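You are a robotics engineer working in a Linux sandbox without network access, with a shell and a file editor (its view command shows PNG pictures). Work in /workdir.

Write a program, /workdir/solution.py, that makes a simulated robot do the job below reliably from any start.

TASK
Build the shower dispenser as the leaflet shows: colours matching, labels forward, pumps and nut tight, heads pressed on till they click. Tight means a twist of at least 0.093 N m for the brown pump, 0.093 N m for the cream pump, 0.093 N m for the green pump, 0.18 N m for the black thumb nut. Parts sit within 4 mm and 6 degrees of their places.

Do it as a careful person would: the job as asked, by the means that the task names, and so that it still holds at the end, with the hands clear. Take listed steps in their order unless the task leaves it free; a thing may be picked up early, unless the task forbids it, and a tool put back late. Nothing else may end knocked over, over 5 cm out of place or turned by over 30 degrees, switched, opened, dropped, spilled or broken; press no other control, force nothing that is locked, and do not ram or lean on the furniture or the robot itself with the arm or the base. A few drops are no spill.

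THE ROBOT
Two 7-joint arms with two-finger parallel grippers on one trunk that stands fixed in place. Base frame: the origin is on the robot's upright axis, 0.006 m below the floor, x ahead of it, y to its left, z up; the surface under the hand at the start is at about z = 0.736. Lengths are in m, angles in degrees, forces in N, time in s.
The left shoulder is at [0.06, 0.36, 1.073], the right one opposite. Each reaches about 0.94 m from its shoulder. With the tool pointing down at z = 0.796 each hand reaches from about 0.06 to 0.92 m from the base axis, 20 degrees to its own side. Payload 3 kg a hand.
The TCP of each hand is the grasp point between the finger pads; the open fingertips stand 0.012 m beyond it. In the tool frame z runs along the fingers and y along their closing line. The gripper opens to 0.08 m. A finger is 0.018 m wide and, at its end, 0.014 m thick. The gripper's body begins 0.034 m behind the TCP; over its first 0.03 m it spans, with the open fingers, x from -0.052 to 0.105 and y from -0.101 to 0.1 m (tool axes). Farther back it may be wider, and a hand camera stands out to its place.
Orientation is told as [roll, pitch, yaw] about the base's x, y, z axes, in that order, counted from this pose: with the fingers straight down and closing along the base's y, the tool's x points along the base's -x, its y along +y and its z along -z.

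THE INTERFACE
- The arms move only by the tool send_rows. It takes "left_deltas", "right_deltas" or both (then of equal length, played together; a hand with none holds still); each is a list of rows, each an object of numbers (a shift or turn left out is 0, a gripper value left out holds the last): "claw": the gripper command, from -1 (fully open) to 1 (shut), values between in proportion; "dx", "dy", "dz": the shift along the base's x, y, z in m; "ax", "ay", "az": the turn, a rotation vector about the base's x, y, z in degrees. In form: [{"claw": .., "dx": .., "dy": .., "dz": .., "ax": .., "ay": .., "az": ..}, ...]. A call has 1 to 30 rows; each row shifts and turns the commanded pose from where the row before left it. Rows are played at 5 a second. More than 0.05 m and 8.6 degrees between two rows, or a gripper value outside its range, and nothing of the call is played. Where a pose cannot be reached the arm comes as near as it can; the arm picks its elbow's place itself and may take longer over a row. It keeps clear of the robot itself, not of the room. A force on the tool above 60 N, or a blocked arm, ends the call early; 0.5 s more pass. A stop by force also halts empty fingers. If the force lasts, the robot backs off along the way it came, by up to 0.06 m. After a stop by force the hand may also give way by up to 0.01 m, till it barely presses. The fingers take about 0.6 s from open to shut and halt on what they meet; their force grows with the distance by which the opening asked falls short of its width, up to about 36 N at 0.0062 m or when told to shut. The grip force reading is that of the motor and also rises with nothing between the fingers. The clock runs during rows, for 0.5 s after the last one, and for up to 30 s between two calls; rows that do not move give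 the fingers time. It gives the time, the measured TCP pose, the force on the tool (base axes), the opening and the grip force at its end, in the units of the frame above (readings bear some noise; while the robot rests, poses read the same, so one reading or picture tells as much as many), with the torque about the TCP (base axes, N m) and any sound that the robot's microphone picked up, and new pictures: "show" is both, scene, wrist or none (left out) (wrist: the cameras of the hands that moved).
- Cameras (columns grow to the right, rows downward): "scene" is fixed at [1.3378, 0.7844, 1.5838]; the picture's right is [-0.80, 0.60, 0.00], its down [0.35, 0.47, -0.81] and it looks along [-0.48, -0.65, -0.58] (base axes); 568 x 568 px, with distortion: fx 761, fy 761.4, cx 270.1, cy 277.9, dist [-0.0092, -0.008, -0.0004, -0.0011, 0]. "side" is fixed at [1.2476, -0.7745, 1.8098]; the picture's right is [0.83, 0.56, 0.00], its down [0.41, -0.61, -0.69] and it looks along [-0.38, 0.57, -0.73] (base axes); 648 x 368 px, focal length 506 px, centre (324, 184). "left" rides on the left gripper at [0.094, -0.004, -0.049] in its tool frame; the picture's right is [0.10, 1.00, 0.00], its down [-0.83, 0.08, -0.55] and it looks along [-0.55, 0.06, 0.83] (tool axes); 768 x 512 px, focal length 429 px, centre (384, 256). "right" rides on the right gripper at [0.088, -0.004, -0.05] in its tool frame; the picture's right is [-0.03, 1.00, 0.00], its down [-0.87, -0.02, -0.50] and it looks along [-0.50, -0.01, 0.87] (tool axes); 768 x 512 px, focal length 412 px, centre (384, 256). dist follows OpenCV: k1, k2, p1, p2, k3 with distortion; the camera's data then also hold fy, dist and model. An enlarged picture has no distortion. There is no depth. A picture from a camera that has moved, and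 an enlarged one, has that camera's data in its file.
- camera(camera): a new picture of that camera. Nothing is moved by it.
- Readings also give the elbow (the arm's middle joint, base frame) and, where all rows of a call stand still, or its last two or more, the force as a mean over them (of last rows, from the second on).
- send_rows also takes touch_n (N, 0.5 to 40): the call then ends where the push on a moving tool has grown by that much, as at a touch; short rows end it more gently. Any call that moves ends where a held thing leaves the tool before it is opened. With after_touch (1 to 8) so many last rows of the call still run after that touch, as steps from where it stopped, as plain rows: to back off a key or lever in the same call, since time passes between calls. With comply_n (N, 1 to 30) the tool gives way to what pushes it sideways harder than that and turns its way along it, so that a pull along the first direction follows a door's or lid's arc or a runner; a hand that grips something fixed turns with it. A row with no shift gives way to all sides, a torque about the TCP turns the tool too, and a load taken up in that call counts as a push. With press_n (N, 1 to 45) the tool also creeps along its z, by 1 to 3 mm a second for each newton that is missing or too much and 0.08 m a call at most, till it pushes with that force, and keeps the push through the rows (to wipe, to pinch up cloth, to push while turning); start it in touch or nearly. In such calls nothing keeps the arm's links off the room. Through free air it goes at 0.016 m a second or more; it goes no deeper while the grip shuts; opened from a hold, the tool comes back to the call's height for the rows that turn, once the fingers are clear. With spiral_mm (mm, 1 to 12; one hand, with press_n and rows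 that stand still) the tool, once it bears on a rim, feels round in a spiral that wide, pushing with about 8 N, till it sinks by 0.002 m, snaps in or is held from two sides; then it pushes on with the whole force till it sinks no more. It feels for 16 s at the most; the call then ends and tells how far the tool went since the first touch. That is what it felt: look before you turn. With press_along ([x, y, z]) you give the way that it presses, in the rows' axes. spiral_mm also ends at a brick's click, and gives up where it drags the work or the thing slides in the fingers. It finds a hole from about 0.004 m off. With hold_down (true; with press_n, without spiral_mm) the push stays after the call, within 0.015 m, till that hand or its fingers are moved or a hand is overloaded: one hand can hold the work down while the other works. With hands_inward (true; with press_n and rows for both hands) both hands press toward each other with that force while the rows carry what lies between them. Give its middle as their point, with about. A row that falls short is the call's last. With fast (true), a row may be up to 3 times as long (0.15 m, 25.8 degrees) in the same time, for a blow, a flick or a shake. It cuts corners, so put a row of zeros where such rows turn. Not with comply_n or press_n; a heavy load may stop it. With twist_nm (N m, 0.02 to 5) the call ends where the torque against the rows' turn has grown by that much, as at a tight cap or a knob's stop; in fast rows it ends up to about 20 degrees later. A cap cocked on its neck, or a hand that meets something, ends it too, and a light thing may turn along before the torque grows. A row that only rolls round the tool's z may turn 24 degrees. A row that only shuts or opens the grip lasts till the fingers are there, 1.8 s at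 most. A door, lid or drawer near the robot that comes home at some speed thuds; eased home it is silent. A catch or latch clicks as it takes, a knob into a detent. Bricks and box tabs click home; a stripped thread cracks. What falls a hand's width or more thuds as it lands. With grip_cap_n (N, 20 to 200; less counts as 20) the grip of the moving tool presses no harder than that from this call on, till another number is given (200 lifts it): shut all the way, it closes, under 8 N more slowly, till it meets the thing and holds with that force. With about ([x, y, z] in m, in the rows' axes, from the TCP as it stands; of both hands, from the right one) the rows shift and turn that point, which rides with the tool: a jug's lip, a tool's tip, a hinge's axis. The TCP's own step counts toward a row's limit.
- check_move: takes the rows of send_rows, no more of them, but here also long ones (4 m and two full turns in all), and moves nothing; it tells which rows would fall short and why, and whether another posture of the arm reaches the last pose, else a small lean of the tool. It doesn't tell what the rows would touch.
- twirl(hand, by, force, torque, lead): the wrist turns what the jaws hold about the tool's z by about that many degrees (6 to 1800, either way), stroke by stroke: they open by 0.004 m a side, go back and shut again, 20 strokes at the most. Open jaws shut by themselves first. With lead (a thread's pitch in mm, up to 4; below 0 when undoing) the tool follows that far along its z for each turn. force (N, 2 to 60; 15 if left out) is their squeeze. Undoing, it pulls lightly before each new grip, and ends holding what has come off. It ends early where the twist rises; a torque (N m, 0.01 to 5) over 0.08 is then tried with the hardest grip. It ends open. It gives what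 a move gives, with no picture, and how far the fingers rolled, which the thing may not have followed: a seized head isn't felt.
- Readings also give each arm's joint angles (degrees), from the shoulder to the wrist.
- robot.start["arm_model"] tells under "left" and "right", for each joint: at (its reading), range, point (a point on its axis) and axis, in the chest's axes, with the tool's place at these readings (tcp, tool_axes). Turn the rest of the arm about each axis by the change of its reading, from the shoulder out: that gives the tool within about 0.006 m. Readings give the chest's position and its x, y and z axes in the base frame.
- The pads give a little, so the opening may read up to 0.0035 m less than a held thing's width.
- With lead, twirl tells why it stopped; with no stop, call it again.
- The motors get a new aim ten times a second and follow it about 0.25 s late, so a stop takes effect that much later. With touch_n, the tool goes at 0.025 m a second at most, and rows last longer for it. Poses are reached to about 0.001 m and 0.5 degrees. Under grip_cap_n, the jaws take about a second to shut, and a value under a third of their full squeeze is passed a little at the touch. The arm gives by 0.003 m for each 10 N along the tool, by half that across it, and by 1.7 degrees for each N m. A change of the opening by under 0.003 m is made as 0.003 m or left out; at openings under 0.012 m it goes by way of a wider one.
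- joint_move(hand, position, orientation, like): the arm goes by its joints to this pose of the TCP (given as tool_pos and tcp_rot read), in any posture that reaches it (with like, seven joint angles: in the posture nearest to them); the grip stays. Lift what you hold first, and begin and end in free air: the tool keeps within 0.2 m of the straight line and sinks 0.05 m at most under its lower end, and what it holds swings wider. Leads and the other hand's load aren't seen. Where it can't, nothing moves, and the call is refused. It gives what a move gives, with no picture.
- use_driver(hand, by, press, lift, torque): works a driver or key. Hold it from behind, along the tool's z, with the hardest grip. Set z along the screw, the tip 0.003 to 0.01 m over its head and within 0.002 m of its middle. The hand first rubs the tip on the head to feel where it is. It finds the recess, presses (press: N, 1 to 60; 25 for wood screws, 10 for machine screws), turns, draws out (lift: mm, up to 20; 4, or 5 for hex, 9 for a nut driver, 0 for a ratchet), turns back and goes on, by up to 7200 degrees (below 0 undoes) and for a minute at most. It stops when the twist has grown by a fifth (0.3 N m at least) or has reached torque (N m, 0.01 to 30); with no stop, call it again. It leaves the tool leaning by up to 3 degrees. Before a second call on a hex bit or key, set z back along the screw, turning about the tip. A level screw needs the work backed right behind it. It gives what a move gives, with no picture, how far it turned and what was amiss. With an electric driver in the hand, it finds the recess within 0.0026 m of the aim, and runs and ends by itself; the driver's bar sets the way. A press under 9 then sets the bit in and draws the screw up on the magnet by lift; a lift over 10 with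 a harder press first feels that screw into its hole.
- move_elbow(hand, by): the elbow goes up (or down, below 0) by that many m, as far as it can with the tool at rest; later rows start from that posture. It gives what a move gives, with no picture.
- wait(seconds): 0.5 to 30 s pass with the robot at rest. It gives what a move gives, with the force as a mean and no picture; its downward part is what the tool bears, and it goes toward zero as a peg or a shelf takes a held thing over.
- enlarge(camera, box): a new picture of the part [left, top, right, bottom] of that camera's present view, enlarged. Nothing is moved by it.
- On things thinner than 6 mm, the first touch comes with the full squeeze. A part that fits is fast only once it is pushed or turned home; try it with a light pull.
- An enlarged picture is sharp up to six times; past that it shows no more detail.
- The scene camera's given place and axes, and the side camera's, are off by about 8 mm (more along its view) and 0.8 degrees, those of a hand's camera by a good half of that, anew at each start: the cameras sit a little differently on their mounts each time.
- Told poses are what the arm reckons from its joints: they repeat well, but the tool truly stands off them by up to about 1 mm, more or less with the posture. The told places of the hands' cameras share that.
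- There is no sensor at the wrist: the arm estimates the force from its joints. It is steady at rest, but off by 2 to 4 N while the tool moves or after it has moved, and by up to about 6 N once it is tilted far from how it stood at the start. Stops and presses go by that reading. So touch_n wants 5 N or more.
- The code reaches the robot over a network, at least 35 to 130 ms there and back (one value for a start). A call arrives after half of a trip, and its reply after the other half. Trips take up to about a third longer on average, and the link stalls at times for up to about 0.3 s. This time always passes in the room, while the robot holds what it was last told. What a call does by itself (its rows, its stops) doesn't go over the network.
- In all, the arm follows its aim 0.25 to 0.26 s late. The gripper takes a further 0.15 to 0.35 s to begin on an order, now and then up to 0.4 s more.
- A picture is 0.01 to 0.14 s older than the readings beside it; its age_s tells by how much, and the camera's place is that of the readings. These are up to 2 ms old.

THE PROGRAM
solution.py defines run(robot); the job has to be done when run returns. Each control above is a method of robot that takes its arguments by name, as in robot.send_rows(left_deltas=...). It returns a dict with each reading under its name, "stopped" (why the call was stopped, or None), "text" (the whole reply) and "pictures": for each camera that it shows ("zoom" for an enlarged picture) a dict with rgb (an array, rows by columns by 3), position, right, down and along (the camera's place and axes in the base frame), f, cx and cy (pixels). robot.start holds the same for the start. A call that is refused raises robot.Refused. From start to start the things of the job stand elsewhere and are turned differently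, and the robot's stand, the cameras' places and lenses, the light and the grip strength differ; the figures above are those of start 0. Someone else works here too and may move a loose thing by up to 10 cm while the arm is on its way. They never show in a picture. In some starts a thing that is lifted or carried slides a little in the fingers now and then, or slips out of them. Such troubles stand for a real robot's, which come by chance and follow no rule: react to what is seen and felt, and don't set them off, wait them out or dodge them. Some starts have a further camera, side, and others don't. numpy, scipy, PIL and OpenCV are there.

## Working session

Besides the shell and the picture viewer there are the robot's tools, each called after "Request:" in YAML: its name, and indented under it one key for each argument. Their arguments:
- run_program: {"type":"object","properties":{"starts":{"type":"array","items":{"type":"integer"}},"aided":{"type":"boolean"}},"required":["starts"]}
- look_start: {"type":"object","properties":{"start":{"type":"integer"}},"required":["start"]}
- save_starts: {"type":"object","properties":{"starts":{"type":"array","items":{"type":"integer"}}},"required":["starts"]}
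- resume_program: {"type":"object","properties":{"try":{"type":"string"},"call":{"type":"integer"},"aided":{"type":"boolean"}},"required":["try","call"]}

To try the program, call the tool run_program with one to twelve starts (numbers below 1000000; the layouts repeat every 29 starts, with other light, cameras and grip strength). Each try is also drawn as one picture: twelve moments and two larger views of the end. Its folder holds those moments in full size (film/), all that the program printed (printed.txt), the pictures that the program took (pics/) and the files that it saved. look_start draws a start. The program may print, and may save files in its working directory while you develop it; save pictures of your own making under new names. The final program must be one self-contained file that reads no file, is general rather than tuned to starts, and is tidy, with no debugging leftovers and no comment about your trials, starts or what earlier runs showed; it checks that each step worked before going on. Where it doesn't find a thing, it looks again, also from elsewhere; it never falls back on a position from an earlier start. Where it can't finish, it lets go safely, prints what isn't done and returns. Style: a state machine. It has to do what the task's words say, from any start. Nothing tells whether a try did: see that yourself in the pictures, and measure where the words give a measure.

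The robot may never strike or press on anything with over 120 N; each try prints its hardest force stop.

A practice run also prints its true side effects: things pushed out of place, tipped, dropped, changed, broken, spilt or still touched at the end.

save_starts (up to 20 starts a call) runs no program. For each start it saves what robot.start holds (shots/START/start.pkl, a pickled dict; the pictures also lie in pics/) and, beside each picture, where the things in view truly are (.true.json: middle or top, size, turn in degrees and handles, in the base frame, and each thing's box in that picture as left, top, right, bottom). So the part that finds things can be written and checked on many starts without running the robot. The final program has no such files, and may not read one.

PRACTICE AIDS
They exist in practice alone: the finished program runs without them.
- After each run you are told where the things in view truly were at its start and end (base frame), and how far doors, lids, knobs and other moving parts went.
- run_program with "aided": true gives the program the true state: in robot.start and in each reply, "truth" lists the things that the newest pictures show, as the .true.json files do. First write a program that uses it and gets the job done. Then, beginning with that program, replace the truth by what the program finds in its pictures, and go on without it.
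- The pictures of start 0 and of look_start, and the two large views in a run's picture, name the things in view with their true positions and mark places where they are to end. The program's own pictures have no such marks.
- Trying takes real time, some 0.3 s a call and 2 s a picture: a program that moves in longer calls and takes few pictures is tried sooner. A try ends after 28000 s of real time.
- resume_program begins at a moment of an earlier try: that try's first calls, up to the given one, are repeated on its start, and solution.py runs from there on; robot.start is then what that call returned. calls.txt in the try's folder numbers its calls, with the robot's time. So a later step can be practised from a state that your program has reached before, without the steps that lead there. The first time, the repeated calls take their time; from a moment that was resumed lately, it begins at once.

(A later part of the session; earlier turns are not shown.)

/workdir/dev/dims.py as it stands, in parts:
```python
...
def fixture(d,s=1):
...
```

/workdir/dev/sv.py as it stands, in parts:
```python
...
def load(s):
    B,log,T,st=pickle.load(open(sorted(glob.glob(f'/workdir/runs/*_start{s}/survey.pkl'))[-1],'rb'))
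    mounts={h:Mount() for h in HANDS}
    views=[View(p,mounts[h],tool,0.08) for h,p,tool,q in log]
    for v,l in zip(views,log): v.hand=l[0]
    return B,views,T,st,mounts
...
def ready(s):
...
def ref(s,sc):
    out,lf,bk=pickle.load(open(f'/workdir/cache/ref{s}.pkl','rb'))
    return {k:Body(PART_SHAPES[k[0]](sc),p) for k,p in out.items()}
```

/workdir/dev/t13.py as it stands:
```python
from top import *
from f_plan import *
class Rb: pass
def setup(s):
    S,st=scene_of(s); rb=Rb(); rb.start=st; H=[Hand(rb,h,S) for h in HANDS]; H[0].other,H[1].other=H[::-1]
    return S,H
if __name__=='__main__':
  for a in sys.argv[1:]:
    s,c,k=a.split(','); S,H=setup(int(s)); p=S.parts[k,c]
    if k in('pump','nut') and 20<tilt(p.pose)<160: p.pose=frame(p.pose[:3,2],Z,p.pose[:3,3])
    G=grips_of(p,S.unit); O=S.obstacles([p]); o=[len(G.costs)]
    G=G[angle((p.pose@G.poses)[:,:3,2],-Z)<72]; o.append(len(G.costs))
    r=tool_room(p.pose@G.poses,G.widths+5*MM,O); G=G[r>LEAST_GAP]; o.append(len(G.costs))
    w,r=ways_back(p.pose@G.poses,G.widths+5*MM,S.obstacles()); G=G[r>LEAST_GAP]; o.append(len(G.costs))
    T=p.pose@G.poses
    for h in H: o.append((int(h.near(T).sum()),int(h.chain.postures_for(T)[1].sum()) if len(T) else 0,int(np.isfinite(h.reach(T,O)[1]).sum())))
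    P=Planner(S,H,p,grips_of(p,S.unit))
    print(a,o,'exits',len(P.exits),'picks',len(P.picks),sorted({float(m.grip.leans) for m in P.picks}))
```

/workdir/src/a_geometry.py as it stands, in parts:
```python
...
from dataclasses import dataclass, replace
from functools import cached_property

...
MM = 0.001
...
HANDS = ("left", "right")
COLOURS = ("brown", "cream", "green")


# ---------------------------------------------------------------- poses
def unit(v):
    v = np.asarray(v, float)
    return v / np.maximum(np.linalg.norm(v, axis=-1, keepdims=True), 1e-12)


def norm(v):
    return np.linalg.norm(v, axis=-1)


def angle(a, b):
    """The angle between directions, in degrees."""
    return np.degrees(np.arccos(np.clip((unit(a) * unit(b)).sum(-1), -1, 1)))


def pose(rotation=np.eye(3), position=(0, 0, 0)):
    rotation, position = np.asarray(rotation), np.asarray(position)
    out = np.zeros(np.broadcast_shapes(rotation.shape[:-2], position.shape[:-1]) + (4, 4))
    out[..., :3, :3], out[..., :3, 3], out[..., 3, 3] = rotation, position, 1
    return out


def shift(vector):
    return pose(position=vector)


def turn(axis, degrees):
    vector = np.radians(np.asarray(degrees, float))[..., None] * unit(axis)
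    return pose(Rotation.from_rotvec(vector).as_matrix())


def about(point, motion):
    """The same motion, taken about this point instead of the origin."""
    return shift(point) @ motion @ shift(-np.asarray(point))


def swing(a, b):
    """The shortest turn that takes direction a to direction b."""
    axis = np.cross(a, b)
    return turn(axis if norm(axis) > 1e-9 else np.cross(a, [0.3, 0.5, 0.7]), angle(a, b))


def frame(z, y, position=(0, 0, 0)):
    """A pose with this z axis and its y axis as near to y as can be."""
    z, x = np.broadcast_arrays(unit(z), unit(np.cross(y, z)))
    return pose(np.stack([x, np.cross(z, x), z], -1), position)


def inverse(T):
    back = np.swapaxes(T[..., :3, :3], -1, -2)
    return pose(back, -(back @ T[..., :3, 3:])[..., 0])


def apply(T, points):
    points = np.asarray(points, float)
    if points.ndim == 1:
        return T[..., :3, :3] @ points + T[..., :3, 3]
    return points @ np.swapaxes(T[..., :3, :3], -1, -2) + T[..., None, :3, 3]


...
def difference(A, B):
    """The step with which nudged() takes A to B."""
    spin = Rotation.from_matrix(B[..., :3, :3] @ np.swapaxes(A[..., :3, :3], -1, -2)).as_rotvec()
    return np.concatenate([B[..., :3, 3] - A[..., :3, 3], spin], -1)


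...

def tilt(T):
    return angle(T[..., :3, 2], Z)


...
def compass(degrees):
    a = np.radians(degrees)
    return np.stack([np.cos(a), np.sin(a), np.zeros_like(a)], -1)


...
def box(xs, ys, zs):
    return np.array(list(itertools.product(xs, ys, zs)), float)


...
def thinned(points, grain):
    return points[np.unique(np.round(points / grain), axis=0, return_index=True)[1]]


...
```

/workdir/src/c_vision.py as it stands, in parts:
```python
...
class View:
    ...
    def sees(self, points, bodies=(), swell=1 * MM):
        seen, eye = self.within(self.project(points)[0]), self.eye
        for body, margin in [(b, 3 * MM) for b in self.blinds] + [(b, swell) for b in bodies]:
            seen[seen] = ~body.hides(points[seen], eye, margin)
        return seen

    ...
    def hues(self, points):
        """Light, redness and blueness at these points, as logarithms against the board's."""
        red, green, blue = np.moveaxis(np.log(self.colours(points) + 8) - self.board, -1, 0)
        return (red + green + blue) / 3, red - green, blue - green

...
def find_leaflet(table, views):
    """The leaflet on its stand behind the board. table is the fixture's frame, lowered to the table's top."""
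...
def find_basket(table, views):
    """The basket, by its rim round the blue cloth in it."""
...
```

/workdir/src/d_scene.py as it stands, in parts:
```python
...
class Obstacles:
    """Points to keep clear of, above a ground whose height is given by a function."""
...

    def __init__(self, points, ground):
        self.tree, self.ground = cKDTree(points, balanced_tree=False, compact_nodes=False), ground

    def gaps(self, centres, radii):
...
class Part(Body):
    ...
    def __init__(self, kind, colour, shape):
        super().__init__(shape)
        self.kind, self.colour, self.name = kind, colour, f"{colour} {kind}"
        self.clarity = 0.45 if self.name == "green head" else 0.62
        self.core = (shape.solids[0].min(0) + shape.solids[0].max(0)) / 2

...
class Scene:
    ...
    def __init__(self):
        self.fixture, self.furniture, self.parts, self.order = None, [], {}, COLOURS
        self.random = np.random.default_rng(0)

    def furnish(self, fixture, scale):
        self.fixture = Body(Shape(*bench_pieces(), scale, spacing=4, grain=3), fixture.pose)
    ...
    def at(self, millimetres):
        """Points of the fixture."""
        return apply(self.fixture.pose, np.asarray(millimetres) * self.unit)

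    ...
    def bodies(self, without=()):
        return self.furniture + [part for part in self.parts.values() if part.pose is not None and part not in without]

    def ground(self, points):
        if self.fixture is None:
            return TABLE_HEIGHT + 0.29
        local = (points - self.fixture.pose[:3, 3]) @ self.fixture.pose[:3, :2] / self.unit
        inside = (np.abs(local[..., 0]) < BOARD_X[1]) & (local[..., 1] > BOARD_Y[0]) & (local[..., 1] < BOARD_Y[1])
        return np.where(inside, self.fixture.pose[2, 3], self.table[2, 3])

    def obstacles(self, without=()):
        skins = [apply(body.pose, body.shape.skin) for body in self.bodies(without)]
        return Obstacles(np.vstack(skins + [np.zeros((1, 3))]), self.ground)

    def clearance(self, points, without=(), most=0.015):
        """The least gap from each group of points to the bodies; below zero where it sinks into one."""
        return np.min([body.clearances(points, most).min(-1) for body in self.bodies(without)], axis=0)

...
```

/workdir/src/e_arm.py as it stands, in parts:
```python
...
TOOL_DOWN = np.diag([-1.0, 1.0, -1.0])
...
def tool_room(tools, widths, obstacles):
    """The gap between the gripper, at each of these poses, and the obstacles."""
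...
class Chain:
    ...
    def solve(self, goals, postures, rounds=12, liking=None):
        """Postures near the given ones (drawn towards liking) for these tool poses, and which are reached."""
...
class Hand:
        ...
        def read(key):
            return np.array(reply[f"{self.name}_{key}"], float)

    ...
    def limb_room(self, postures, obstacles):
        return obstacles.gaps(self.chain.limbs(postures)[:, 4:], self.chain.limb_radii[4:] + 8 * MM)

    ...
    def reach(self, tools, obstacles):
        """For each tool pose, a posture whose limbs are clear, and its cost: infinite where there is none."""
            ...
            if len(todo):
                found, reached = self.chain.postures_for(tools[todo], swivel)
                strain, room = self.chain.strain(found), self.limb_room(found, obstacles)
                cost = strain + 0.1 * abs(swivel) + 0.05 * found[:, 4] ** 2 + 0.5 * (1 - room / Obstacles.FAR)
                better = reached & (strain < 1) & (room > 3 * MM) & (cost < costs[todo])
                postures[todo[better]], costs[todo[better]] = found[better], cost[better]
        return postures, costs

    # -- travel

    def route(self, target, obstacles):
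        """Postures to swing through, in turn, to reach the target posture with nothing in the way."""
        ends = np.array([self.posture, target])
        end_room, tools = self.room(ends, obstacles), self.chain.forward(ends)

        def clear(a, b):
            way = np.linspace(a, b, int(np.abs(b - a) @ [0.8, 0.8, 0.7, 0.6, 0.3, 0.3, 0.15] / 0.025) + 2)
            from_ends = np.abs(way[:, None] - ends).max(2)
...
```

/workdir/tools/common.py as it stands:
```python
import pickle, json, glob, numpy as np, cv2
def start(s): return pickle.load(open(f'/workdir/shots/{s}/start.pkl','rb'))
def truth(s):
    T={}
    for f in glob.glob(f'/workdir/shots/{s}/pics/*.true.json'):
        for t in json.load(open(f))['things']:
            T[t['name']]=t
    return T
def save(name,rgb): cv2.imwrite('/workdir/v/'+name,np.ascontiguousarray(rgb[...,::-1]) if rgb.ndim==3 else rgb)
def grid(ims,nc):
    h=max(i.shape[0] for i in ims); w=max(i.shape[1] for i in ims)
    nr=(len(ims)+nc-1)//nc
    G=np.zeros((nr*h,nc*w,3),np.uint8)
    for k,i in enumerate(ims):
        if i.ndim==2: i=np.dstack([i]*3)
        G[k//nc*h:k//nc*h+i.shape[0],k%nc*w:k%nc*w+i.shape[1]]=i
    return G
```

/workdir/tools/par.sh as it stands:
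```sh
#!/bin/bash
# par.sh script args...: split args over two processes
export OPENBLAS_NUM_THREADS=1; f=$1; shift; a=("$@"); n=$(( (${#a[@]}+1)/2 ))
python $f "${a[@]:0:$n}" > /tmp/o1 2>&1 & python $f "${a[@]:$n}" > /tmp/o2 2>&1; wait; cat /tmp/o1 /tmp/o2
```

```bash
cd /workdir && cat > src/f_plan.py <<'E'
from e_arm import *
# ---------------------------------------------------------------- planning

ALL_ROUND, SQUARE, ANY_LEAN = np.arange(0, 360, 10), (0, 90, 180, 270), np.arange(-170, 181, 10)
LEAST_GAP = 0.6 * MM
# How high over its seat a part starts its way down, and how far the tool may lean from its axis then.
RISE = {"bottle": 0.055, "pump": 0.085, "plate": 0.045, "nut": 0.032, "head": 0.036}
SEAT_LEAN = {"bottle": 25, "pump": 100, "plate": 22, "nut": 7, "head": 13}


def hold(point, width, cost, closings=ALL_ROUND, leans=ANY_LEAN, backs=(3,), rolls=(0,)):
    """Ways to take a part at a point (mm, degrees): the tool is turned round the part's axis, leant away from it,
    rolled round its own axis, and kept so far back."""
    closing, lean, back, roll = np.array(list(itertools.product(closings, leans, backs, rolls)), float).T
    poses = turn(Z, closing) @ turn(Y, lean) @ pose(TOOL_DOWN) @ turn(Z, roll) @ shift(np.outer(-back * MM, Z))
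    return np.array(point), poses, width, cost + 0.03 * np.abs(back - backs[0])


HOLDS = {
    "bottle": [hold((0, 0, MOUTH), 21.6, 0, leans=(0, -10, 10, -20, 20), backs=(2, 4))]
    + [hold((0, 0, z), 45, cost, SQUARE, np.arange(-130, 131, 10), (4, 14, 22))
       for z, cost in ((25, 1), (42, 0.7), (60, 0.7))]
    + [hold((0, 0, SHOULDER), 45, 0.5, SQUARE, np.arange(-30, 31, 10), (-8, 0))],
    "pump": [hold((0, 0, COLLAR / 2), 29.7, 0, backs=(2, 5)), hold((0, 0, COLLAR / 2), COLLAR, 1.5, leans=[90],
                                                                    backs=(20, 21), rolls=(-90, 90))]
    + [hold((0, 0, z), width, cost) for z, width, cost in
       ((29, 13.1, 1.2), (37, 6.3, 1.2), (42, 6.3, 1.5), (-12, 11.3, 0.8), (-16, 11.3, 1.2), (-38, 3.8, 2),
        (-50, 3.8, 2.3), (-62, 3.8, 2.6))],
    "plate": [hold((x, LIP_Y, LIP), 2, (x / 55) ** 2, (0, 180), np.arange(-40, 41, 5), (0, 1, 2, 3))
              for x in (0, -31, 31, -55, 55)],
    "nut": [hold((0, 0, 9.6), 23.2, 0, backs=(4, 6))],
    "head": [hold((0, 0, z), 24.1, cost, backs=(5, 2, 7)) for z, cost in ((HEAD / 2, 0), (3, 0.6))]
    + [hold((0, -25, 14), 6.3, 1.5, (90, 270), backs=(2, 5))],
}


@dataclass
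class Grips:
    """Poses of the tool in a part's own frame, each with its width and cost."""
    poses: np.ndarray
    widths: np.ndarray
    costs: np.ndarray

    def __getitem__(self, index):
        return Grips(self.poses[index], self.widths[index], self.costs[index])

    @property
    def leans(self):
        return angle(self.poses[..., :3, 2], -Z)


@dataclass
class Move:
    """One way to take a part and set it down. The ways are offsets of the tool from where it grips or lets go."""
    hand: Hand
    grip: Grips
    cost: float
    pick_posture: np.ndarray
    opening: float = 0.0
    way_in: np.ndarray = None
    way_out: np.ndarray = None
    purpose: str = None
    goal: np.ndarray = None
    way_down: np.ndarray = None
    way_back: np.ndarray = None
    place_posture: np.ndarray = None


@cache
def grips_of(kind, shape, scale):
    found = [(shift(point * scale) @ poses, np.full(len(poses), width * scale), costs)
             for point, poses, width, costs in HOLDS[kind]]
    grips = Grips(*map(np.concatenate, zip(*found)))
    return grips[tool_room(grips.poses, grips.widths + 2 * MM, Obstacles(shape.skin)) > LEAST_GAP]


def along(ways, step=0.012):
    """Offsets along ways that lead from zero through their corners."""
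    corners = np.concatenate([np.zeros_like(ways[..., :1, :]), ways], -2)
    legs = [np.linspace(a, b, int(norm(b - a).max(initial=0) / step) + 2)[1:]
            for a, b in itertools.pairwise(np.moveaxis(corners, -2, 0))]
    return np.concatenate([corners[None, ..., 0, :]] + legs)


def way_room(tools, widths, ways, obstacles):
    """The least gap that the gripper leaves on a way from each pose."""
    room, widths = np.full(len(tools), Obstacles.FAR), np.broadcast_to(widths, len(tools))
    for offset in along(ways):
        hopeful = room > LEAST_GAP
        moved = (shift(offset) @ tools)[hopeful]
        room[hopeful] = np.minimum(room[hopeful], tool_room(moved, widths[hopeful], obstacles))
    return room


def ways_back(tools, widths, obstacles):
    """For each pose, a clear way between it and free air for the open gripper, and the gap on that way."""
    back = -tools[:, :3, 2]
    ways, room = np.zeros((len(tools), 1, 3)), np.zeros(len(tools))
    for direction in (back, back * 0 + Z, unit(back * [1, 1, 0.15])):
        todo = room <= LEAST_GAP
        ways[todo, 0] = 0.05 * direction[todo]
        room[todo] = way_room(tools[todo], np.broadcast_to(widths, len(tools))[todo], ways[todo], obstacles)
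    return ways, room


def tightness(room):
    return np.where(room > LEAST_GAP, 1.5 * np.exp(-room / (2.5 * MM)), np.inf)


class Planner:
    """Finds a hand, a grip and clear ways to bring one part nearer to its seat."""

    def __init__(self, scene, hands, part, place=None, others=None):
        self.scene, self.hands, self.part = scene, hands, part
        self.others = others or scene.obstacles(without=[part])
        self.holder = next((hand for hand in hands if hand.load is part and place is None), None)
        self.place = part.pose if place is None else place
        if part.round and 20 < tilt(self.place) < 160 and not self.holder:
            self.place = frame(self.place[:3, 2], Z, self.place[:3, 3])

    # -- taking the part

    @cached_property
    def everything(self):
        return Obstacles(np.vstack([self.others.points, apply(self.place, self.part.shape.skin)]), self.scene.ground)

    def gaps_along(self, way):
        skin = apply(self.place, thinned(self.part.shape.skin, 0.004))
        return self.scene.clearance(skin + along(way, 0.006)[:, None], [self.part])

    def exits(self):
        """Ways on which the part itself comes free."""
        if tilt(self.place) < 25 and self.place[2, 3] > self.scene.ground(self.place[:3, 3]) + 5 * MM \
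                and self.scene.holds(self.place[:3, 3]):
            return [np.outer([0.01, RISE[self.part.kind]], unit(self.place[:3, 2] + Z))]
        ways = [np.array([0.01 * Z, 0.06 * Z])]
        ways += [np.array([0.01 * (Z + side), 0.05 * (Z + side)]) for side in 0.6 * compass(ALL_ROUND[::3])]
        ways += [np.array([0.004 * Z + 0.002 * side, 0.02 * Z + length * side])
                 for length in (0.06, 0.12) for side in compass(ALL_ROUND[::2])]
        exits = []
        for way in ways:
            gaps = self.gaps_along(np.vstack([way, way[-1] + 0.06 * Z]))
            if gaps.min() > min(gaps[0], 0) - 0.5 * MM and gaps[-3:].min() > 5 * MM and gaps[5:].min() > MM:
                exits.append((norm(way[-1, :2]) - 8 * gaps.mean(), way))
        return [way for _, way in sorted(exits, key=lambda item: item[0])[:12]]

    @cached_property
    def picks(self):
        """The first halves of all moves, the cheapest first."""
        if self.holder:
            grip = Grips(inverse(self.holder.hold), self.holder.width + 2 * MM, self.holder.grip.costs)
            return [Move(self.holder, grip, 0.0, self.holder.posture)]
        grips = grips_of(self.part.kind, self.part.shape, self.scene.unit)
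        grips = grips[angle((self.place @ grips.poses)[:, :3, 2], -Z) < 72]
        grips = grips[tool_room(self.place @ grips.poses, grips.widths + 5 * MM, self.others) > LEAST_GAP]
        tools, count = self.place @ grips.poses, len(grips.costs)
        costs, openings, ways_in = np.full(count, np.inf), np.zeros(count), np.zeros((count, 1, 3))
        for spare, extra in ((0.012, 0), (0.005, 0.8)):
            todo = np.isinf(costs)
            openings[todo] = grips.widths[todo] + spare
            ways_in[todo], room = ways_back(tools[todo], openings[todo], self.everything)
            costs[todo] = tightness(room) + extra
        ways_out, stuck = np.zeros((count, 2, 3)), np.isfinite(costs)
        for way in self.exits():
            ways_out[stuck] = way
            stuck[stuck] = way_room(tools[stuck], grips.widths[stuck], way, self.others) <= LEAST_GAP
        costs += grips.costs + (angle(tools[:, :3, 2], -Z) / 70) ** 2 + self.scene.dread(tools)
        keep, picks = np.flatnonzero(np.isfinite(costs) & ~stuck), []
        for hand in self.hands:
            above, strain = hand.reach_along(tools[keep], [ways_in[keep], ways_out[keep]], self.others)
            picks += [Move(hand, grips[k], costs[k] + extra, posture, openings[k], ways_in[k], ways_out[k])
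                      for k, extra, posture in zip(keep, strain, above) if extra < np.inf]
        return sorted(picks, key=lambda pick: pick.cost)

    # -- setting it down

    def cheapest(self, purpose, goals, goal_costs, rise, dislike=lambda grip: 0):
        """The cheapest move to any of the goals and that goal's number. dislike(grip) adds to a grip's cost."""
        ranked = sorted(((pick.cost + dislike(pick.grip), pick) for pick in self.picks), key=lambda item: item[0])
        best, least, tried, way_down = (None, None), np.inf, set(), np.array([rise * Z])
        for cost, pick in ranked:
            if cost + goal_costs.min(initial=np.inf) + 0.3 + 0.03 * len(tried) >= least or len(tried) > 120:
                break
            hand, grip = pick.hand, pick.grip
            key = (hand.name, *(grip.poses[2] if self.part.round else grip.poses[:3]).round(2).ravel())
            if key in tried:
                continue
            tried.add(key)
            tools = goals @ grip.poses
            lean = angle(tools[:, :3, 2], -Z)
            total = cost + goal_costs + (lean / 90) ** 2
            keep = np.flatnonzero((lean < 102) & hand.near(tools) & (total < least))
            keep = keep[tool_room(tools[keep], grip.widths + 8 * MM, self.others) > LEAST_GAP]
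            keep = keep[np.argsort(total[keep])[:80]]
            ways, room = ways_back(tools[keep], grip.widths + 8 * MM, self.others)
            room = np.minimum(room, way_room(tools[keep], grip.widths, way_down, self.others))
            keep, ways, room = (values[room > LEAST_GAP] for values in (keep, ways, room))
            above, strain = hand.reach_along(tools[keep], [way_down, ways], self.others)
            total = total[keep] + tightness(room) + strain + self.scene.dread(tools[keep])
            total += 0.08 * np.abs(above - pick.pick_posture).max(1, initial=0)
            if total.min(initial=np.inf) < least:
                k, least = total.argmin(), total.min()
                best = replace(pick, cost=least, purpose=purpose, goal=goals[keep[k]], way_down=way_down,
                               way_back=ways[k], place_posture=above[k]), keep[k]
        return best

    def leading_on(self, purpose, goals, rests, costs, rise, sequel):
        """A cheap move to one of the goals, such that sequel() finds a next move from where the part then rests."""
        for _ in range(6):
            move, k = self.cheapest(purpose, goals, costs, rise)
            if not move or sequel(Planner(self.scene, self.hands, self.part, rests[k], self.others)):
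                return move
            apart = difference(rests, rests[k])
            alike = (norm(apart[:, 3:]) < 0.8) | (self.part.round and tilt(rests[k]) < 20)
            costs = costs + np.where(alike & (norm(apart[:, :3]) < 0.04), np.inf, 0.3 * alike)
        return None

    def to_seat(self):
        part = self.part
        seat = shift(Z * PERCH[part.kind] * self.scene.unit * (part.kind == "pump")) @ self.scene.seat(part)
        goals = seat @ turn(Z, np.arange(0, 360, 15) if part.round else [0])

        def dislike(grip):
            weak = grip.costs > (0.9 if part.kind in ("bottle", "plate") else 0.5)
            askew = part.kind == "head" and abs(grip.poses[1, 1]) > 0.3
            return np.inf if grip.leans > SEAT_LEAN[part.kind] or weak or askew else grip.leans / 60

        return self.cheapest("seat", goals, np.zeros(len(goals)), RISE[part.kind], dislike)[0]

    def to_rack(self):
        holes = self.scene.at(RACK_HOLES)
        depths = np.outer(np.r_[np.arange(-65, -12, 4), 8], Z) * self.scene.unit
        holes = holes[self.scene.clearance(holes[:, None] + depths, [self.part, self.scene.fixture]) > 6 * MM]
        drop, spin, hole = box((0, 8, 22), np.arange(0, 360, 20), range(len(holes))).reshape(-1, 3).T
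        rests = shift(holes[hole.astype(int)]) @ turn(Z, spin)
        goals = shift(np.outer(drop * MM, Z)) @ rests
        return self.leading_on("rack", goals, rests, drop / 20, RISE["pump"], Planner.to_seat)

    def spot_costs(self, points, radius):
        """How unfit places are for setting the part down: too near other things, or too far from the arms."""
        standing = self.others.points[self.others.points[:, 2] > self.scene.fixture.pose[2, 3] + MM]
        room = cKDTree(standing[:, :2]).query(points[:, :2])[0] - radius
        tall = standing[standing[:, 2] > self.scene.fixture.pose[2, 3] + 0.035]
        elbow_room = cKDTree(tall[:, :2]).query(points[:, :2])[0]
        near, far = sorted((hand.chain.points[0] for hand in self.hands),
                           key=lambda shoulder: norm(shoulder - self.scene.holder.middle))
        costs = 2 * np.exp(-room / 0.02) + 3 * np.exp(-elbow_room / 0.05)
        for shoulder, weight in ((near, 20), (far, 1.5)):
            costs += weight * np.clip(norm((points - shoulder)[:, :2]) - 0.72, 0, None)
        return costs, room

    def spots(self, radius):
        """Free places on the board, with their costs."""
        inset = radius / MM + 10
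        cells = self.scene.at(box(np.arange(BOARD_X[0] + inset, BOARD_X[1] - inset, 10),
                                  np.arange(BOARD_Y[0] + inset, BOARD_Y[1] - inset, 10), [0]))
        costs, room = self.spot_costs(cells, radius)
        costs, found = np.where(room > 0.008, costs + 0.2 * self.scene.random.random(len(cells)), np.inf), []
        while len(found) < 7 and np.isfinite(costs.min()):
            found.append((cells[costs.argmin()], costs.min()))
            costs[norm(cells - found[-1][0]) < 0.06] = np.inf
        return found

    def to_spot(self, up, sequel):
        """A move that sets the part on a free spot, with this direction of its own upward."""
        shape, goals, rests, costs = self.part.shape, [], [], []
        spins, now = turn(Z, ALL_ROUND[::3]), self.place[2, :3]
        lie = swing(up, Z) @ shift(-shape.middle)
        slants = [slant for slant in (0, 10, 20) if slant == 0 or (angle(now, up) > 50 and self.part.kind != "bottle")]
        for spot, cost in self.spots(min(norm(apply(lie, shape.corners)[:, :2]).max(), 0.042)):
            for slant, drop in itertools.product(slants, (0, 0.005)):
                leaning = turn(lie[:3, :3] @ np.cross(now, up) + 1e-9 * X, slant) @ lie
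                rest, goal = (shift(spot + Z * (rise - apply(way, shape.corners)[:, 2].min())) @ spins @ way
                              for way, rise in ((lie, 0), (leaning, drop)))
                skins = apply(rest, thinned(shape.skin, 0.006))
                free = np.minimum(*(self.others.gaps(skins + rise * Z, 0.0) for rise in (0.012, 0.04))) > 0.0105
                goals, rests = goals + list(goal[free]), rests + list(rest[free])
                costs += [cost + 80 * drop + slant / 30] * free.sum()
        return self.leading_on("spot", *map(np.array, (goals, rests, costs)), 0.04, sequel) if goals else None

    def to_stand(self):
        """A move after which the part stands ready for its seat."""
        return self.to_rack() if self.part.kind == "pump" else self.to_spot(Z, Planner.to_seat)

    def onward(self):
        return self.to_seat() or self.to_stand()

    def aside(self, sequel=onward):
        """A move that lays the part on a free spot: much as it lies now, or on its side if it is upside down."""
        now = self.place[2, :3]
        sides = compass(np.array({"bottle": SQUARE, "head": (14, 166)}.get(self.part.kind, ALL_ROUND[::3])))
        if self.part.kind == "plate" or (tilt(self.place) < 45 and self.part.kind != "pump"):
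            return self.to_spot(Z, sequel)
        if self.part.round and 20 < tilt(self.place) < 160:
            return self.to_spot(unit(now * [1, 1, 0]), sequel)
        nearest = sides[np.argsort(angle(sides, now))[:1 + (tilt(self.place) > 150)]]
        return next(filter(None, (self.to_spot(side, sequel) for side in nearest)), None)

    def drag(self):
        """A move that presses on the part with shut fingers and draws it to where it is easier to take."""
        skin, centre = apply(self.place, self.part.shape.skin), apply(self.place, self.part.core)
        tops = thinned(skin[np.argsort(-skin[:, 2])], [0.014, 0.014, 9])
        turns = turn(Z, ALL_ROUND[::2])[:, None] @ turn(Y, (0, -20, 20, 40)) @ pose(TOOL_DOWN)
        tools = (shift(tops + 4 * MM * Z)[:, None, None] @ turns @ shift(-0.012 * Z)).reshape(-1, 4, 4)
        tools[:, 2, 3] += 0.007 * np.abs(tools[:, 2, 0])
        tools = tools[way_room(tools, 0.0, np.array([0.04 * Z]), self.everything) > LEAST_GAP]
        costs = norm((apply(tools, 0.012 * Z) - centre)[:, :2]) / 0.03 + angle(tools[:, :3, 2], -Z) / 40
        ways = np.concatenate([length * compass(ALL_ROUND[::2]) for length in (0.03, 0.06, 0.1)])
        gains = self.spot_costs(centre + np.vstack([ways, 0 * Z]), 0.02)[0]
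        for k in np.argsort(gains):
            if gains[k] > gains[-1] - 0.2:
                return None
            way, gaps = ways[None, k], self.gaps_along(ways[None, k] + 0.1 * norm(ways[k]) * Z)
            keep = np.flatnonzero(way_room(tools, 0.0, way, self.others) > 2 * MM)
            options = []
            for hand in self.hands if gaps.min() > min(gaps[0], 0) - MM else ():
                above, strain = hand.reach_along(tools[keep], [np.array([0.04 * Z]), way], self.others)
                options += [Move(hand, Grips(inverse(self.place) @ tool, 0.0, 0.0), cost, posture, 0.0,
                                 np.array([0.04 * Z]), way, "drag")
                            for tool, cost, posture in zip(tools[keep], costs[keep] + strain, above) if cost < np.inf]
            if options:
                return min(options, key=lambda move: move.cost + self.scene.dread(self.place @ move.grip.poses))
        return None

    def best(self):
        """The move that brings the part nearest to its seat, or None."""
        direct = self.to_seat() if self.part.faced else None
        return direct or self.to_stand() or self.aside() or self.anywhere()

    def anywhere(self):
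        """Any move that takes the part to where there is more room."""
        return self.aside(lambda planner: True) or (None if self.holder else self.drag())
E
python - <<'E'
p='/workdir/src/a_geometry.py'; s=open(p).read()
s=s.replace('from functools import cached_property','from functools import cache, cached_property')
open(p,'w').write(s)
p='/workdir/src/d_scene.py'; s=open(p).read()
s=s.replace('''    def __init__(self, points, ground):
        self.tree, self.ground = cKDTree(points, balanced_tree=False, compact_nodes=False), ground
''','''    def __init__(self, points, ground=lambda points: -1):
        self.points, self.ground = points, ground
        self.tree = cKDTree(points, balanced_tree=False, compact_nodes=False)
''')
s=s.replace('''        self.clarity = 0.45''','''        self.round, self.faced, self.done = kind in ("pump", "nut"), kind != "bottle", False
        self.clarity = 0.45''')
s=s.replace('''        self.random = np.random.default_rng(0)

    def furnish''','''        self.random, self.mishaps = np.random.default_rng(0), []

    def furnish''')
s=s.replace('''        return self.furniture + [part for part in self.parts.values() if part.pose is not None and part not in without]
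''','''        return [body for body in (*self.furniture, *self.parts.values()) if body.pose is not None and body not in without]

    def holds(self, point):
        """Whether a point lies over the holder or a hole of the rack."""
        over_holder = (np.abs(apply(inverse(self.holder.pose), point)[:2]) < np.array([95, 45]) * self.unit).all()
        return over_holder or norm(self.at(RACK_HOLES) - point).min() < 0.015

    def dread(self, tools):
        """A cost for tool poses that are like those at which something has gone wrong."""
        apart = [difference(tools, mishap) / ([0.03] * 3 + [0.45] * 3) for mishap in self.mishaps if tools.size]
        return sum(1.2 * np.exp(-norm(steps) ** 2) for steps in apart)
''')
open(p,'w').write(s)
p='/workdir/src/e_arm.py'; s=open(p).read()
s=s.replace('''    # -- travel
''','''    def reach_along(self, tools, ways, obstacles):
        """Like reach(), where the arm must also go each of these ways. Gives the postures at the first way's end."""
        postures, costs = self.reach(tools, obstacles)
        able, ends = np.flatnonzero(np.isfinite(costs)), postures.copy()
        for way in ways[::-1] if len(able) else ():
            moved = postures[able]
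            for offset in along(np.broadcast_to(way, (len(tools),) + way.shape[-2:])[able], 0.04)[1:]:
                moved, reached = self.chain.solve(shift(offset) @ tools[able], moved)
                easy = reached & (self.chain.strain(moved) < 1.2) & (self.limb_room(moved, obstacles) > 3 * MM)
                costs[able[~easy]] = np.inf
            ends[able] = moved
        return ends, costs

    # -- travel
''')
open(p,'w').write(s)
E
cat > dev/t12.py <<'E'
# offline planning over the layouts
from t13 import *
def rest(S,p,m):
    if m.purpose=='drag': return shift(m.way_out[-1])@p.pose
    g=m.goal.copy()
    if m.purpose=='rack': g[2,3]=S.at(RACK_HOLES[0])[2]; return g
    if tilt(g)<30: g=about(apply(g,p.core),swing(g[:3,2],Z))@g
    g[2,3]-=apply(g,p.shape.corners)[:,2].min()-S.fixture.pose[2,3]; return g
if __name__=='__main__':
  for s in map(int,sys.argv[1:]):
    S,H=setup(s); t0=time.time(); o=[]
    for kind in ('bottle','pump','plate','nut','head'):
        for p in [p for p in S.parts.values() if p.kind==kind]:
            txt=p.colour[0]+kind[:2]+':'; p.faced=True; t1=time.time()
            for n in range(4):
                P=Planner(S,H,p); m=P.best()
                if not m: txt+='FAIL(%d,%d)'%(len(P.exits()),len(P.picks)); break
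                txt+='%s%s%d/%.1f,'%(m.hand.name[0].upper(),{'seat':'','rack':'k','spot':'r','drag':'DRAG'}[m.purpose],round(m.grip.leans),m.cost)
                if m.purpose=='seat': break
                p.pose=rest(S,p,m)
            p.pose=S.seat(p); p.done=True
            if not(n==0 and m and m.cost<2): o.append(txt+('(%ds)'%(time.time()-t1) if time.time()-t1>8 else ''))
    print(s,'%.0fs'%(time.time()-t0),*o,flush=True)
E
cd dev && timeout 570 ../tools/par.sh t12.py 0 1 2 3 4 5 6 7
```

```text
Traceback (most recent call last):
  File "/workdir/dev/t12.py", line 16, in <module>
    P=Planner(S,H,p); m=P.best()
                        ~~~~~~^^
  File "/workdir/src/f_plan.py", line 327, in best
    direct = self.to_seat() if self.part.faced else None
             ~~~~~~~~~~~~^^
  File "/workdir/src/f_plan.py", line 228, in to_seat
    return self.cheapest("seat", goals, np.zeros(len(goals)), RISE[part.kind], dislike)[0]
           ~~~~~~~~~~~~~^^^^^^^^^^^^^^^^^^^^^^^^^^^^^^^^^^^^^^^^^^^^^^^^^^^^^^^^^^^^^^^
  File "/workdir/src/f_plan.py", line 179, in cheapest
    ranked = sorted(((pick.cost + dislike(pick.grip), pick) for pick in self.picks), key=lambda item: item[0])
                                                                        ^^^^^^^^^^
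  File "/workdir/src/f_plan.py", line 170, in picks
    above, strain = hand.reach_along(tools[keep], [ways_in[keep], ways_out[keep]], self.others)
                    ~~~~~~~~~~~~~~~~^^^^^^^^^^^^^^^^^^^^^^^^^^^^^^^^^^^^^^^^^^^^^^^^^^^^^^^^^^^
  File "/workdir/src/e_arm.py", line 273, in reach_along
    for offset in along(np.broadcast_to(way, (len(tools),) + way.shape[-2:])[able], 0.04)[1:]:
                  ^^^^^
NameError: name 'along' is not defined. Did you mean: 'oblong'?
Traceback (most recent call last):
  File "/workdir/dev/t12.py", line 16, in <module>
    P=Planner(S,H,p); m=P.best()
                        ~~~~~~^^
  File "/workdir/src/f_plan.py", line 327, in best
    direct = self.to_seat() if self.part.faced else None
             ~~~~~~~~~~~~^^
  File "/workdir/src/f_plan.py", line 228, in to_seat
    return self.cheapest("seat", goals, np.zeros(len(goals)), RISE[part.kind], dislike)[0]
           ~~~~~~~~~~~~~^^^^^^^^^^^^^^^^^^^^^^^^^^^^^^^^^^^^^^^^^^^^^^^^^^^^^^^^^^^^^^^
  File "/workdir/src/f_plan.py", line 179, in cheapest
    ranked = sorted(((pick.cost + dislike(pick.grip), pick) for pick in self.picks), key=lambda item: item[0])
                                                                        ^^^^^^^^^^
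  File "/workdir/src/f_plan.py", line 170, in picks
    above, strain = hand.reach_along(tools[keep], [ways_in[keep], ways_out[keep]], self.others)
                    ~~~~~~~~~~~~~~~~^^^^^^^^^^^^^^^^^^^^^^^^^^^^^^^^^^^^^^^^^^^^^^^^^^^^^^^^^^^
  File "/workdir/src/e_arm.py", line 273, in reach_along
    for offset in along(np.broadcast_to(way, (len(tools),) + way.shape[-2:])[able], 0.04)[1:]:
                  ^^^^^
NameError: name 'along' is not defined. Did you mean: 'oblong'?
```

```bash
cd /workdir && python - <<'E'
import re
p='/workdir/src/f_plan.py'; s=open(p).read()
m=re.search(r'def along\(.*?\n\n\n',s,re.S); s=s.replace(m.group(0),''); open(p,'w').write(s)
p='/workdir/src/a_geometry.py'; s=open(p).read()
s=s.replace('def tilt(T):',m.group(0)+'def tilt(T):'); open(p,'w').write(s)
E
cd dev && timeout 570 ../tools/par.sh t12.py 0 1 2 3 4 5 6 7
```

```text
0 68s cbo:Rr110/1.7,Rr50/2.5,R0/0.7,(13s) bpu:Lk80/5.1,R0/1.4,(9s) cpu:Rr110/1.9,Rk60/2.2,R0/1.4,(9s) gpu:Lr100/5.1,Rk60/2.0,L0/1.3,(9s) spl:RDRAG40/3.5,Rr20/2.7,R0/1.2,(15s) bnu:Lr20/3.6,R0/1.0, ghe:Lr20/3.9,R10/1.7,
1 45s bpu:Lr100/2.9,R40/2.4, cpu:Lk90/5.7,L0/1.3, gpu:Lk90/5.6,L0/1.3, spl:RDRAG23/2.3,R5/1.3,(11s) bnu:Lr10/2.1,R0/1.0, bhe:Lr10/2.9,R0/0.8, che:Lr20/2.3,R0/0.6, ghe:LDRAG1/0.9,FAIL(12,4)
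2 25s bpu:Lk80/2.8,L0/1.2, cpu:L50/2.4, gpu:L70/2.7, ghe:Lr50/4.7,R0/0.7,
3 28s bpu:RDRAG90/1.8,Rr80/4.5,R40/2.5, cpu:R100/3.9, gpu:Rk50/4.3,R0/1.1, ghe:FAIL(12,0)
4 223s bbo:Rr100/5.9,Rr100/5.7,Rr70/6.1,R0/0.7,(31s) bpu:Lr80/3.7,L70/4.6,(23s) cpu:Lk70/4.6,L0/1.3, gpu:L60/2.5, spl:RDRAG19/1.1,Rr0/4.2,Rr0/4.6,L10/2.1,(150s) che:FAIL(12,0) ghe:RDRAG155/0.7,FAIL(12,12)
5 36s cbo:Lr90/3.9,L0/0.7,(8s) bpu:Rr90/3.3,L40/2.4, cpu:LDRAG73/2.6,L80/3.6, gpu:R40/2.1, bhe:Rr10/1.2,L0/0.6, che:FAIL(12,0) ghe:Rr0/1.2,L0/0.7,
6 39s bpu:LDRAG90/0.2,Lk80/3.6,R10/2.0, cpu:Rr100/2.2,R40/2.3, gpu:R40/4.7, bnu:FAIL(12,0) bhe:LDRAG1/0.4,LDRAG19/1.1,Rr10/2.1,R0/0.6, che:FAIL(12,0) ghe:Rr10/2.4,R0/0.6,
7 53s bpu:R70/3.8, cpu:Rr90/2.2,Rk70/1.9,R0/1.3,(10s) gpu:Lr100/5.6,L70/3.4, spl:RDRAG40/1.4,R0/1.1,(15s) bnu:LDRAG2/0.7,L0/1.2, bhe:LDRAG0/0.1,Rr10/2.1,R0/0.6, che:LDRAG40/1.5,L0/1.0, ghe:LDRAG39/2.3,LDRAG20/0.7,FAIL(12,4)
```

```bash
cd /workdir && python - <<'E'
import re
p='/workdir/src/f_plan.py'; s=open(p).read()
s=s.replace('''    "nut": [hold((0, 0, 9.6), 23.2, 0, backs=(4, 6))],
    "head": [hold((0, 0, z), 24.1, cost, backs=(5, 2, 7)) for z, cost in ((HEAD / 2, 0), (3, 0.6))]''','''    "nut": [hold((0, 0, z), 23.2, cost, backs=(4, 6)) for z, cost in ((9.6, 0), (13, 0.3))],
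    "head": [hold((0, 0, z), 24.1, cost, backs=(5, 2, 7)) for z, cost in ((HEAD / 2, 0), (14, 0.3), (3, 0.6))]''')
s=s.replace('''        self.place = part.pose if place is None else place
''','''        self.place, self.supposed = part.pose if place is None else place, place is not None
''')
s=s.replace('''        ways = [np.array([0.01 * Z, 0.06 * Z])]
''','''        ways = [np.array([0.01 * Z, 0.06 * Z])]
        if self.supposed:
            return ways
''')
s=s.replace('''    # -- setting it down
''','''    @property
    def pick_cost(self):
        return self.picks[0].cost if self.picks else np.inf

    # -- setting it down
''')
i=s.index('    def best(self):')
s=s[:i]+'''    def anywhere(self):
        """Any move that takes the part to where there is more room, or nearer to the arms."""
        move = self.aside(lambda planner: True)
        if move or self.holder:
            before, after = self.spot_costs(apply(np.array([self.place, move.goal]), self.part.core), 0.02)[0] \\
                if not self.holder else (1, 0)
            if after < before - 0.5:
                return move
        return self.drag() or move

    def best(self, due=True):
        """The move that brings the part nearest to its seat, but into it only if it is due; or None."""
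        direct = self.to_seat() if due and self.part.faced else None
        return direct or self.to_stand() or self.aside() or self.anywhere()


def boxed_in(scene, hands, part):
    """Whether a part will be much harder to take once the parts before it are in their seats."""
    earlier = {other: scene.seat(other) for other in scene.parts.values()
               if STEPS.index(other.kind) <= STEPS.index(part.kind) and other is not part}
    if part.kind == STEPS[0] or norm(part.centre - scene.holder.middle) > 0.3:
        return False
    later = Planner(scene.supposing(earlier), hands, part).pick_cost
    return later > 2.5 and later > Planner(scene.supposing(dict.fromkeys(earlier)), hands, part).pick_cost + 1


def hindrance(scene, hands, part):
    """A loose part that keeps this one from being taken and can be taken itself, or None."""
    near = [other for other in scene.loose() if other is not part and norm(other.centre - part.centre) < 0.25]
    gone = dict.fromkeys(near)
    if Planner(scene.supposing(gone), hands, part).picks:
        for other in sorted(near, key=lambda other: -norm(other.centre - part.centre)):
            del gone[other]
            if not Planner(scene.supposing(gone), hands, part).picks:
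                if Planner(scene, hands, other).picks:
                    return other
                gone[other] = None
    return None
'''
open(p,'w').write(s)
p='/workdir/src/d_scene.py'; s=open(p).read()
s=s.replace('''    def holds(self, point):''','''    def loose(self):
        return [part for part in self.parts.values() if part.pose is not None and not part.done]

    def supposing(self, places):
        """A copy of the scene in which some parts have these other places, or none."""
        other = copy.copy(self)
        other.parts = {key: copy.copy(part) if part in places else part for key, part in self.parts.items()}
        for part, place in places.items():
            other.parts[part.kind, part.colour].pose = place
        return other

    def holds(self, point):''')
open(p,'w').write(s)
p='/workdir/src/a_geometry.py'; s=open(p).read()
s=s.replace('''COLOURS = ("brown", "cream", "green")
''','''COLOURS = ("brown", "cream", "green")
STEPS = ("bottle", "pump", "plate", "nut", "head")
''')
open(p,'w').write(s)
E
cat > dev/t12.py <<'E'
# offline planning over the layouts
from t13 import *
def rest(S,p,m):
    if m.purpose=='drag': return shift(m.way_out[-1])@p.pose
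    g=m.goal.copy()
    if m.purpose=='rack': g[2,3]=S.at(RACK_HOLES[0])[2]; return g
    if tilt(g)<30: g=about(apply(g,p.core),swing(g[:3,2],Z))@g
    g[2,3]-=apply(g,p.shape.corners)[:,2].min()-S.fixture.pose[2,3]; return g
if __name__=='__main__':
  for s in map(int,sys.argv[1:]):
    S,H=setup(s); t0=time.time(); o=[]
    for p in S.parts.values(): p.faced=True; p.n=0
    early=[p for p in S.loose() if boxed_in(S,H,p)]; last=None
    while S.loose():
        t1=time.time(); kind=min((p.kind for p in S.loose()),key=STEPS.index)
        ps=early or [p for p in S.loose() if p.kind==kind]; due=not early
        P=Planner(S,H,last) if last in ps else min((Planner(S,H,p) for p in ps),key=lambda P:P.pick_cost); p=P.part
        if not P.picks and (b:=hindrance(S,H,p)): p=b; P=Planner(S,H,b); due=False
        m=P.best(due); p.n+=1; txt=('' if due else '!')+p.colour[0]+p.kind[:2]+':'; last=p
        if p in early: early.remove(p)
        if not m or p.n>5: txt+='FAIL(%d,%d)'%(len(P.exits()),len(P.picks)); m=None
        else: txt+='%s%s%d/%.1f'%(m.hand.name[0].upper(),{'seat':'','rack':'k','spot':'r','drag':'DRAG'}[m.purpose],round(m.grip.leans),m.cost)
        if not m or m.purpose=='seat': p.pose=S.seat(p); p.done=True
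        else: p.pose=rest(S,p,m)
        if not(p.done and m and m.cost<3): o.append(txt+('(%ds)'%(time.time()-t1) if time.time()-t1>10 else ''))
    print(s,'%.0fs'%(time.time()-t0),*o,flush=True)
E
cd dev && ../tools/par.sh t12.py $(seq 0 28)
```

```text
Still running in the background as job /tmp/bash_jobs.1000/0cd1d64c7225 (pid 4519).
```

```bash
cd /workdir/dev && cat > t15.py <<'E'
from sv import *
rows=[]
for s in map(int,sys.argv[1:]):
    S,views,T,st=ready(s); R=ref(s,S.unit/MM)
    S.furniture+=[b for b in (find_leaflet(S.table,views),find_basket(S.table,views)) if b]
    for k,b in R.items(): S.parts[k[0],k[1] or {'plate':'steel','nut':'black'}[k[0]]].pose=b.pose
    zs=np.arange(36,78,0.5); xs=np.arange(-13,13.1,0.5)
    for c in COLOURS:
        p=S.parts['bottle',c]
        for k in range(4):
            F=p.pose@turn(Z,90*k); pts=apply(F,box(xs,[-BOTTLE_HALF-0.3],zs)*S.unit)
            for v in views:
                m=pts.mean(0); inc=angle(v.eye-m,-F[:3,1]); res=v.f/norm(v.eye-m)*MM
                if inc<80 and v.sees(pts[::37],S.bodies([p])).all():
                    rows.append((s,c,k,inc,res,v.hues(pts)[0].reshape(len(xs),-1).astype(np.float32)))
pickle.dump(rows,open(f'/workdir/cache/labels{sys.argv[1]}.pkl','wb'))
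E
OPENBLAS_NUM_THREADS=1 python t15.py $(seq 0 28); python - <<'E'
import pickle,numpy as np
np.set_printoptions(linewidth=220,suppress=True)
R=pickle.load(open('/workdir/cache/labels0.pkl','rb')); zs=np.arange(36,78,0.5)
for c in ('brown','cream','green'):
    P=np.array([r[5].mean(0)-np.median(r[5]) for r in R if r[1]==c and r[2]==0 and r[3]<65]); print(c,len(P),(np.median(P,0)[10:76:2]*100).round().astype(int))
print(zs[10:76:2].astype(int))
E
```

```text
brown 19 [-15 -14 -12  -7   0   7   9   8   4  -2  -6  -4   2  16  31  42  46  45  34  18   6  -1   1   5   9  11  10  10  10  11  13  13  11]
cream 13 [-1 -1 -1 -1 -2 -3 -4 -3 -2  0  1  1  1  0 -3 -6 -8 -7 -4  0  2  3  2  1  1  0  1  1  1  1  1  1  2]
green 19 [-9 -8 -7 -4  0  4  7  7  4  0 -4 -5 -2  5 16 26 32 31 22 11  2 -1  0  4  7  8  8  8  7  8 10 11 11]
[41 42 43 44 45 46 47 48 49 50 51 52 53 54 55 56 57 58 59 60 61 62 63 64 65 66 67 68 69 70 71 72 73]
```

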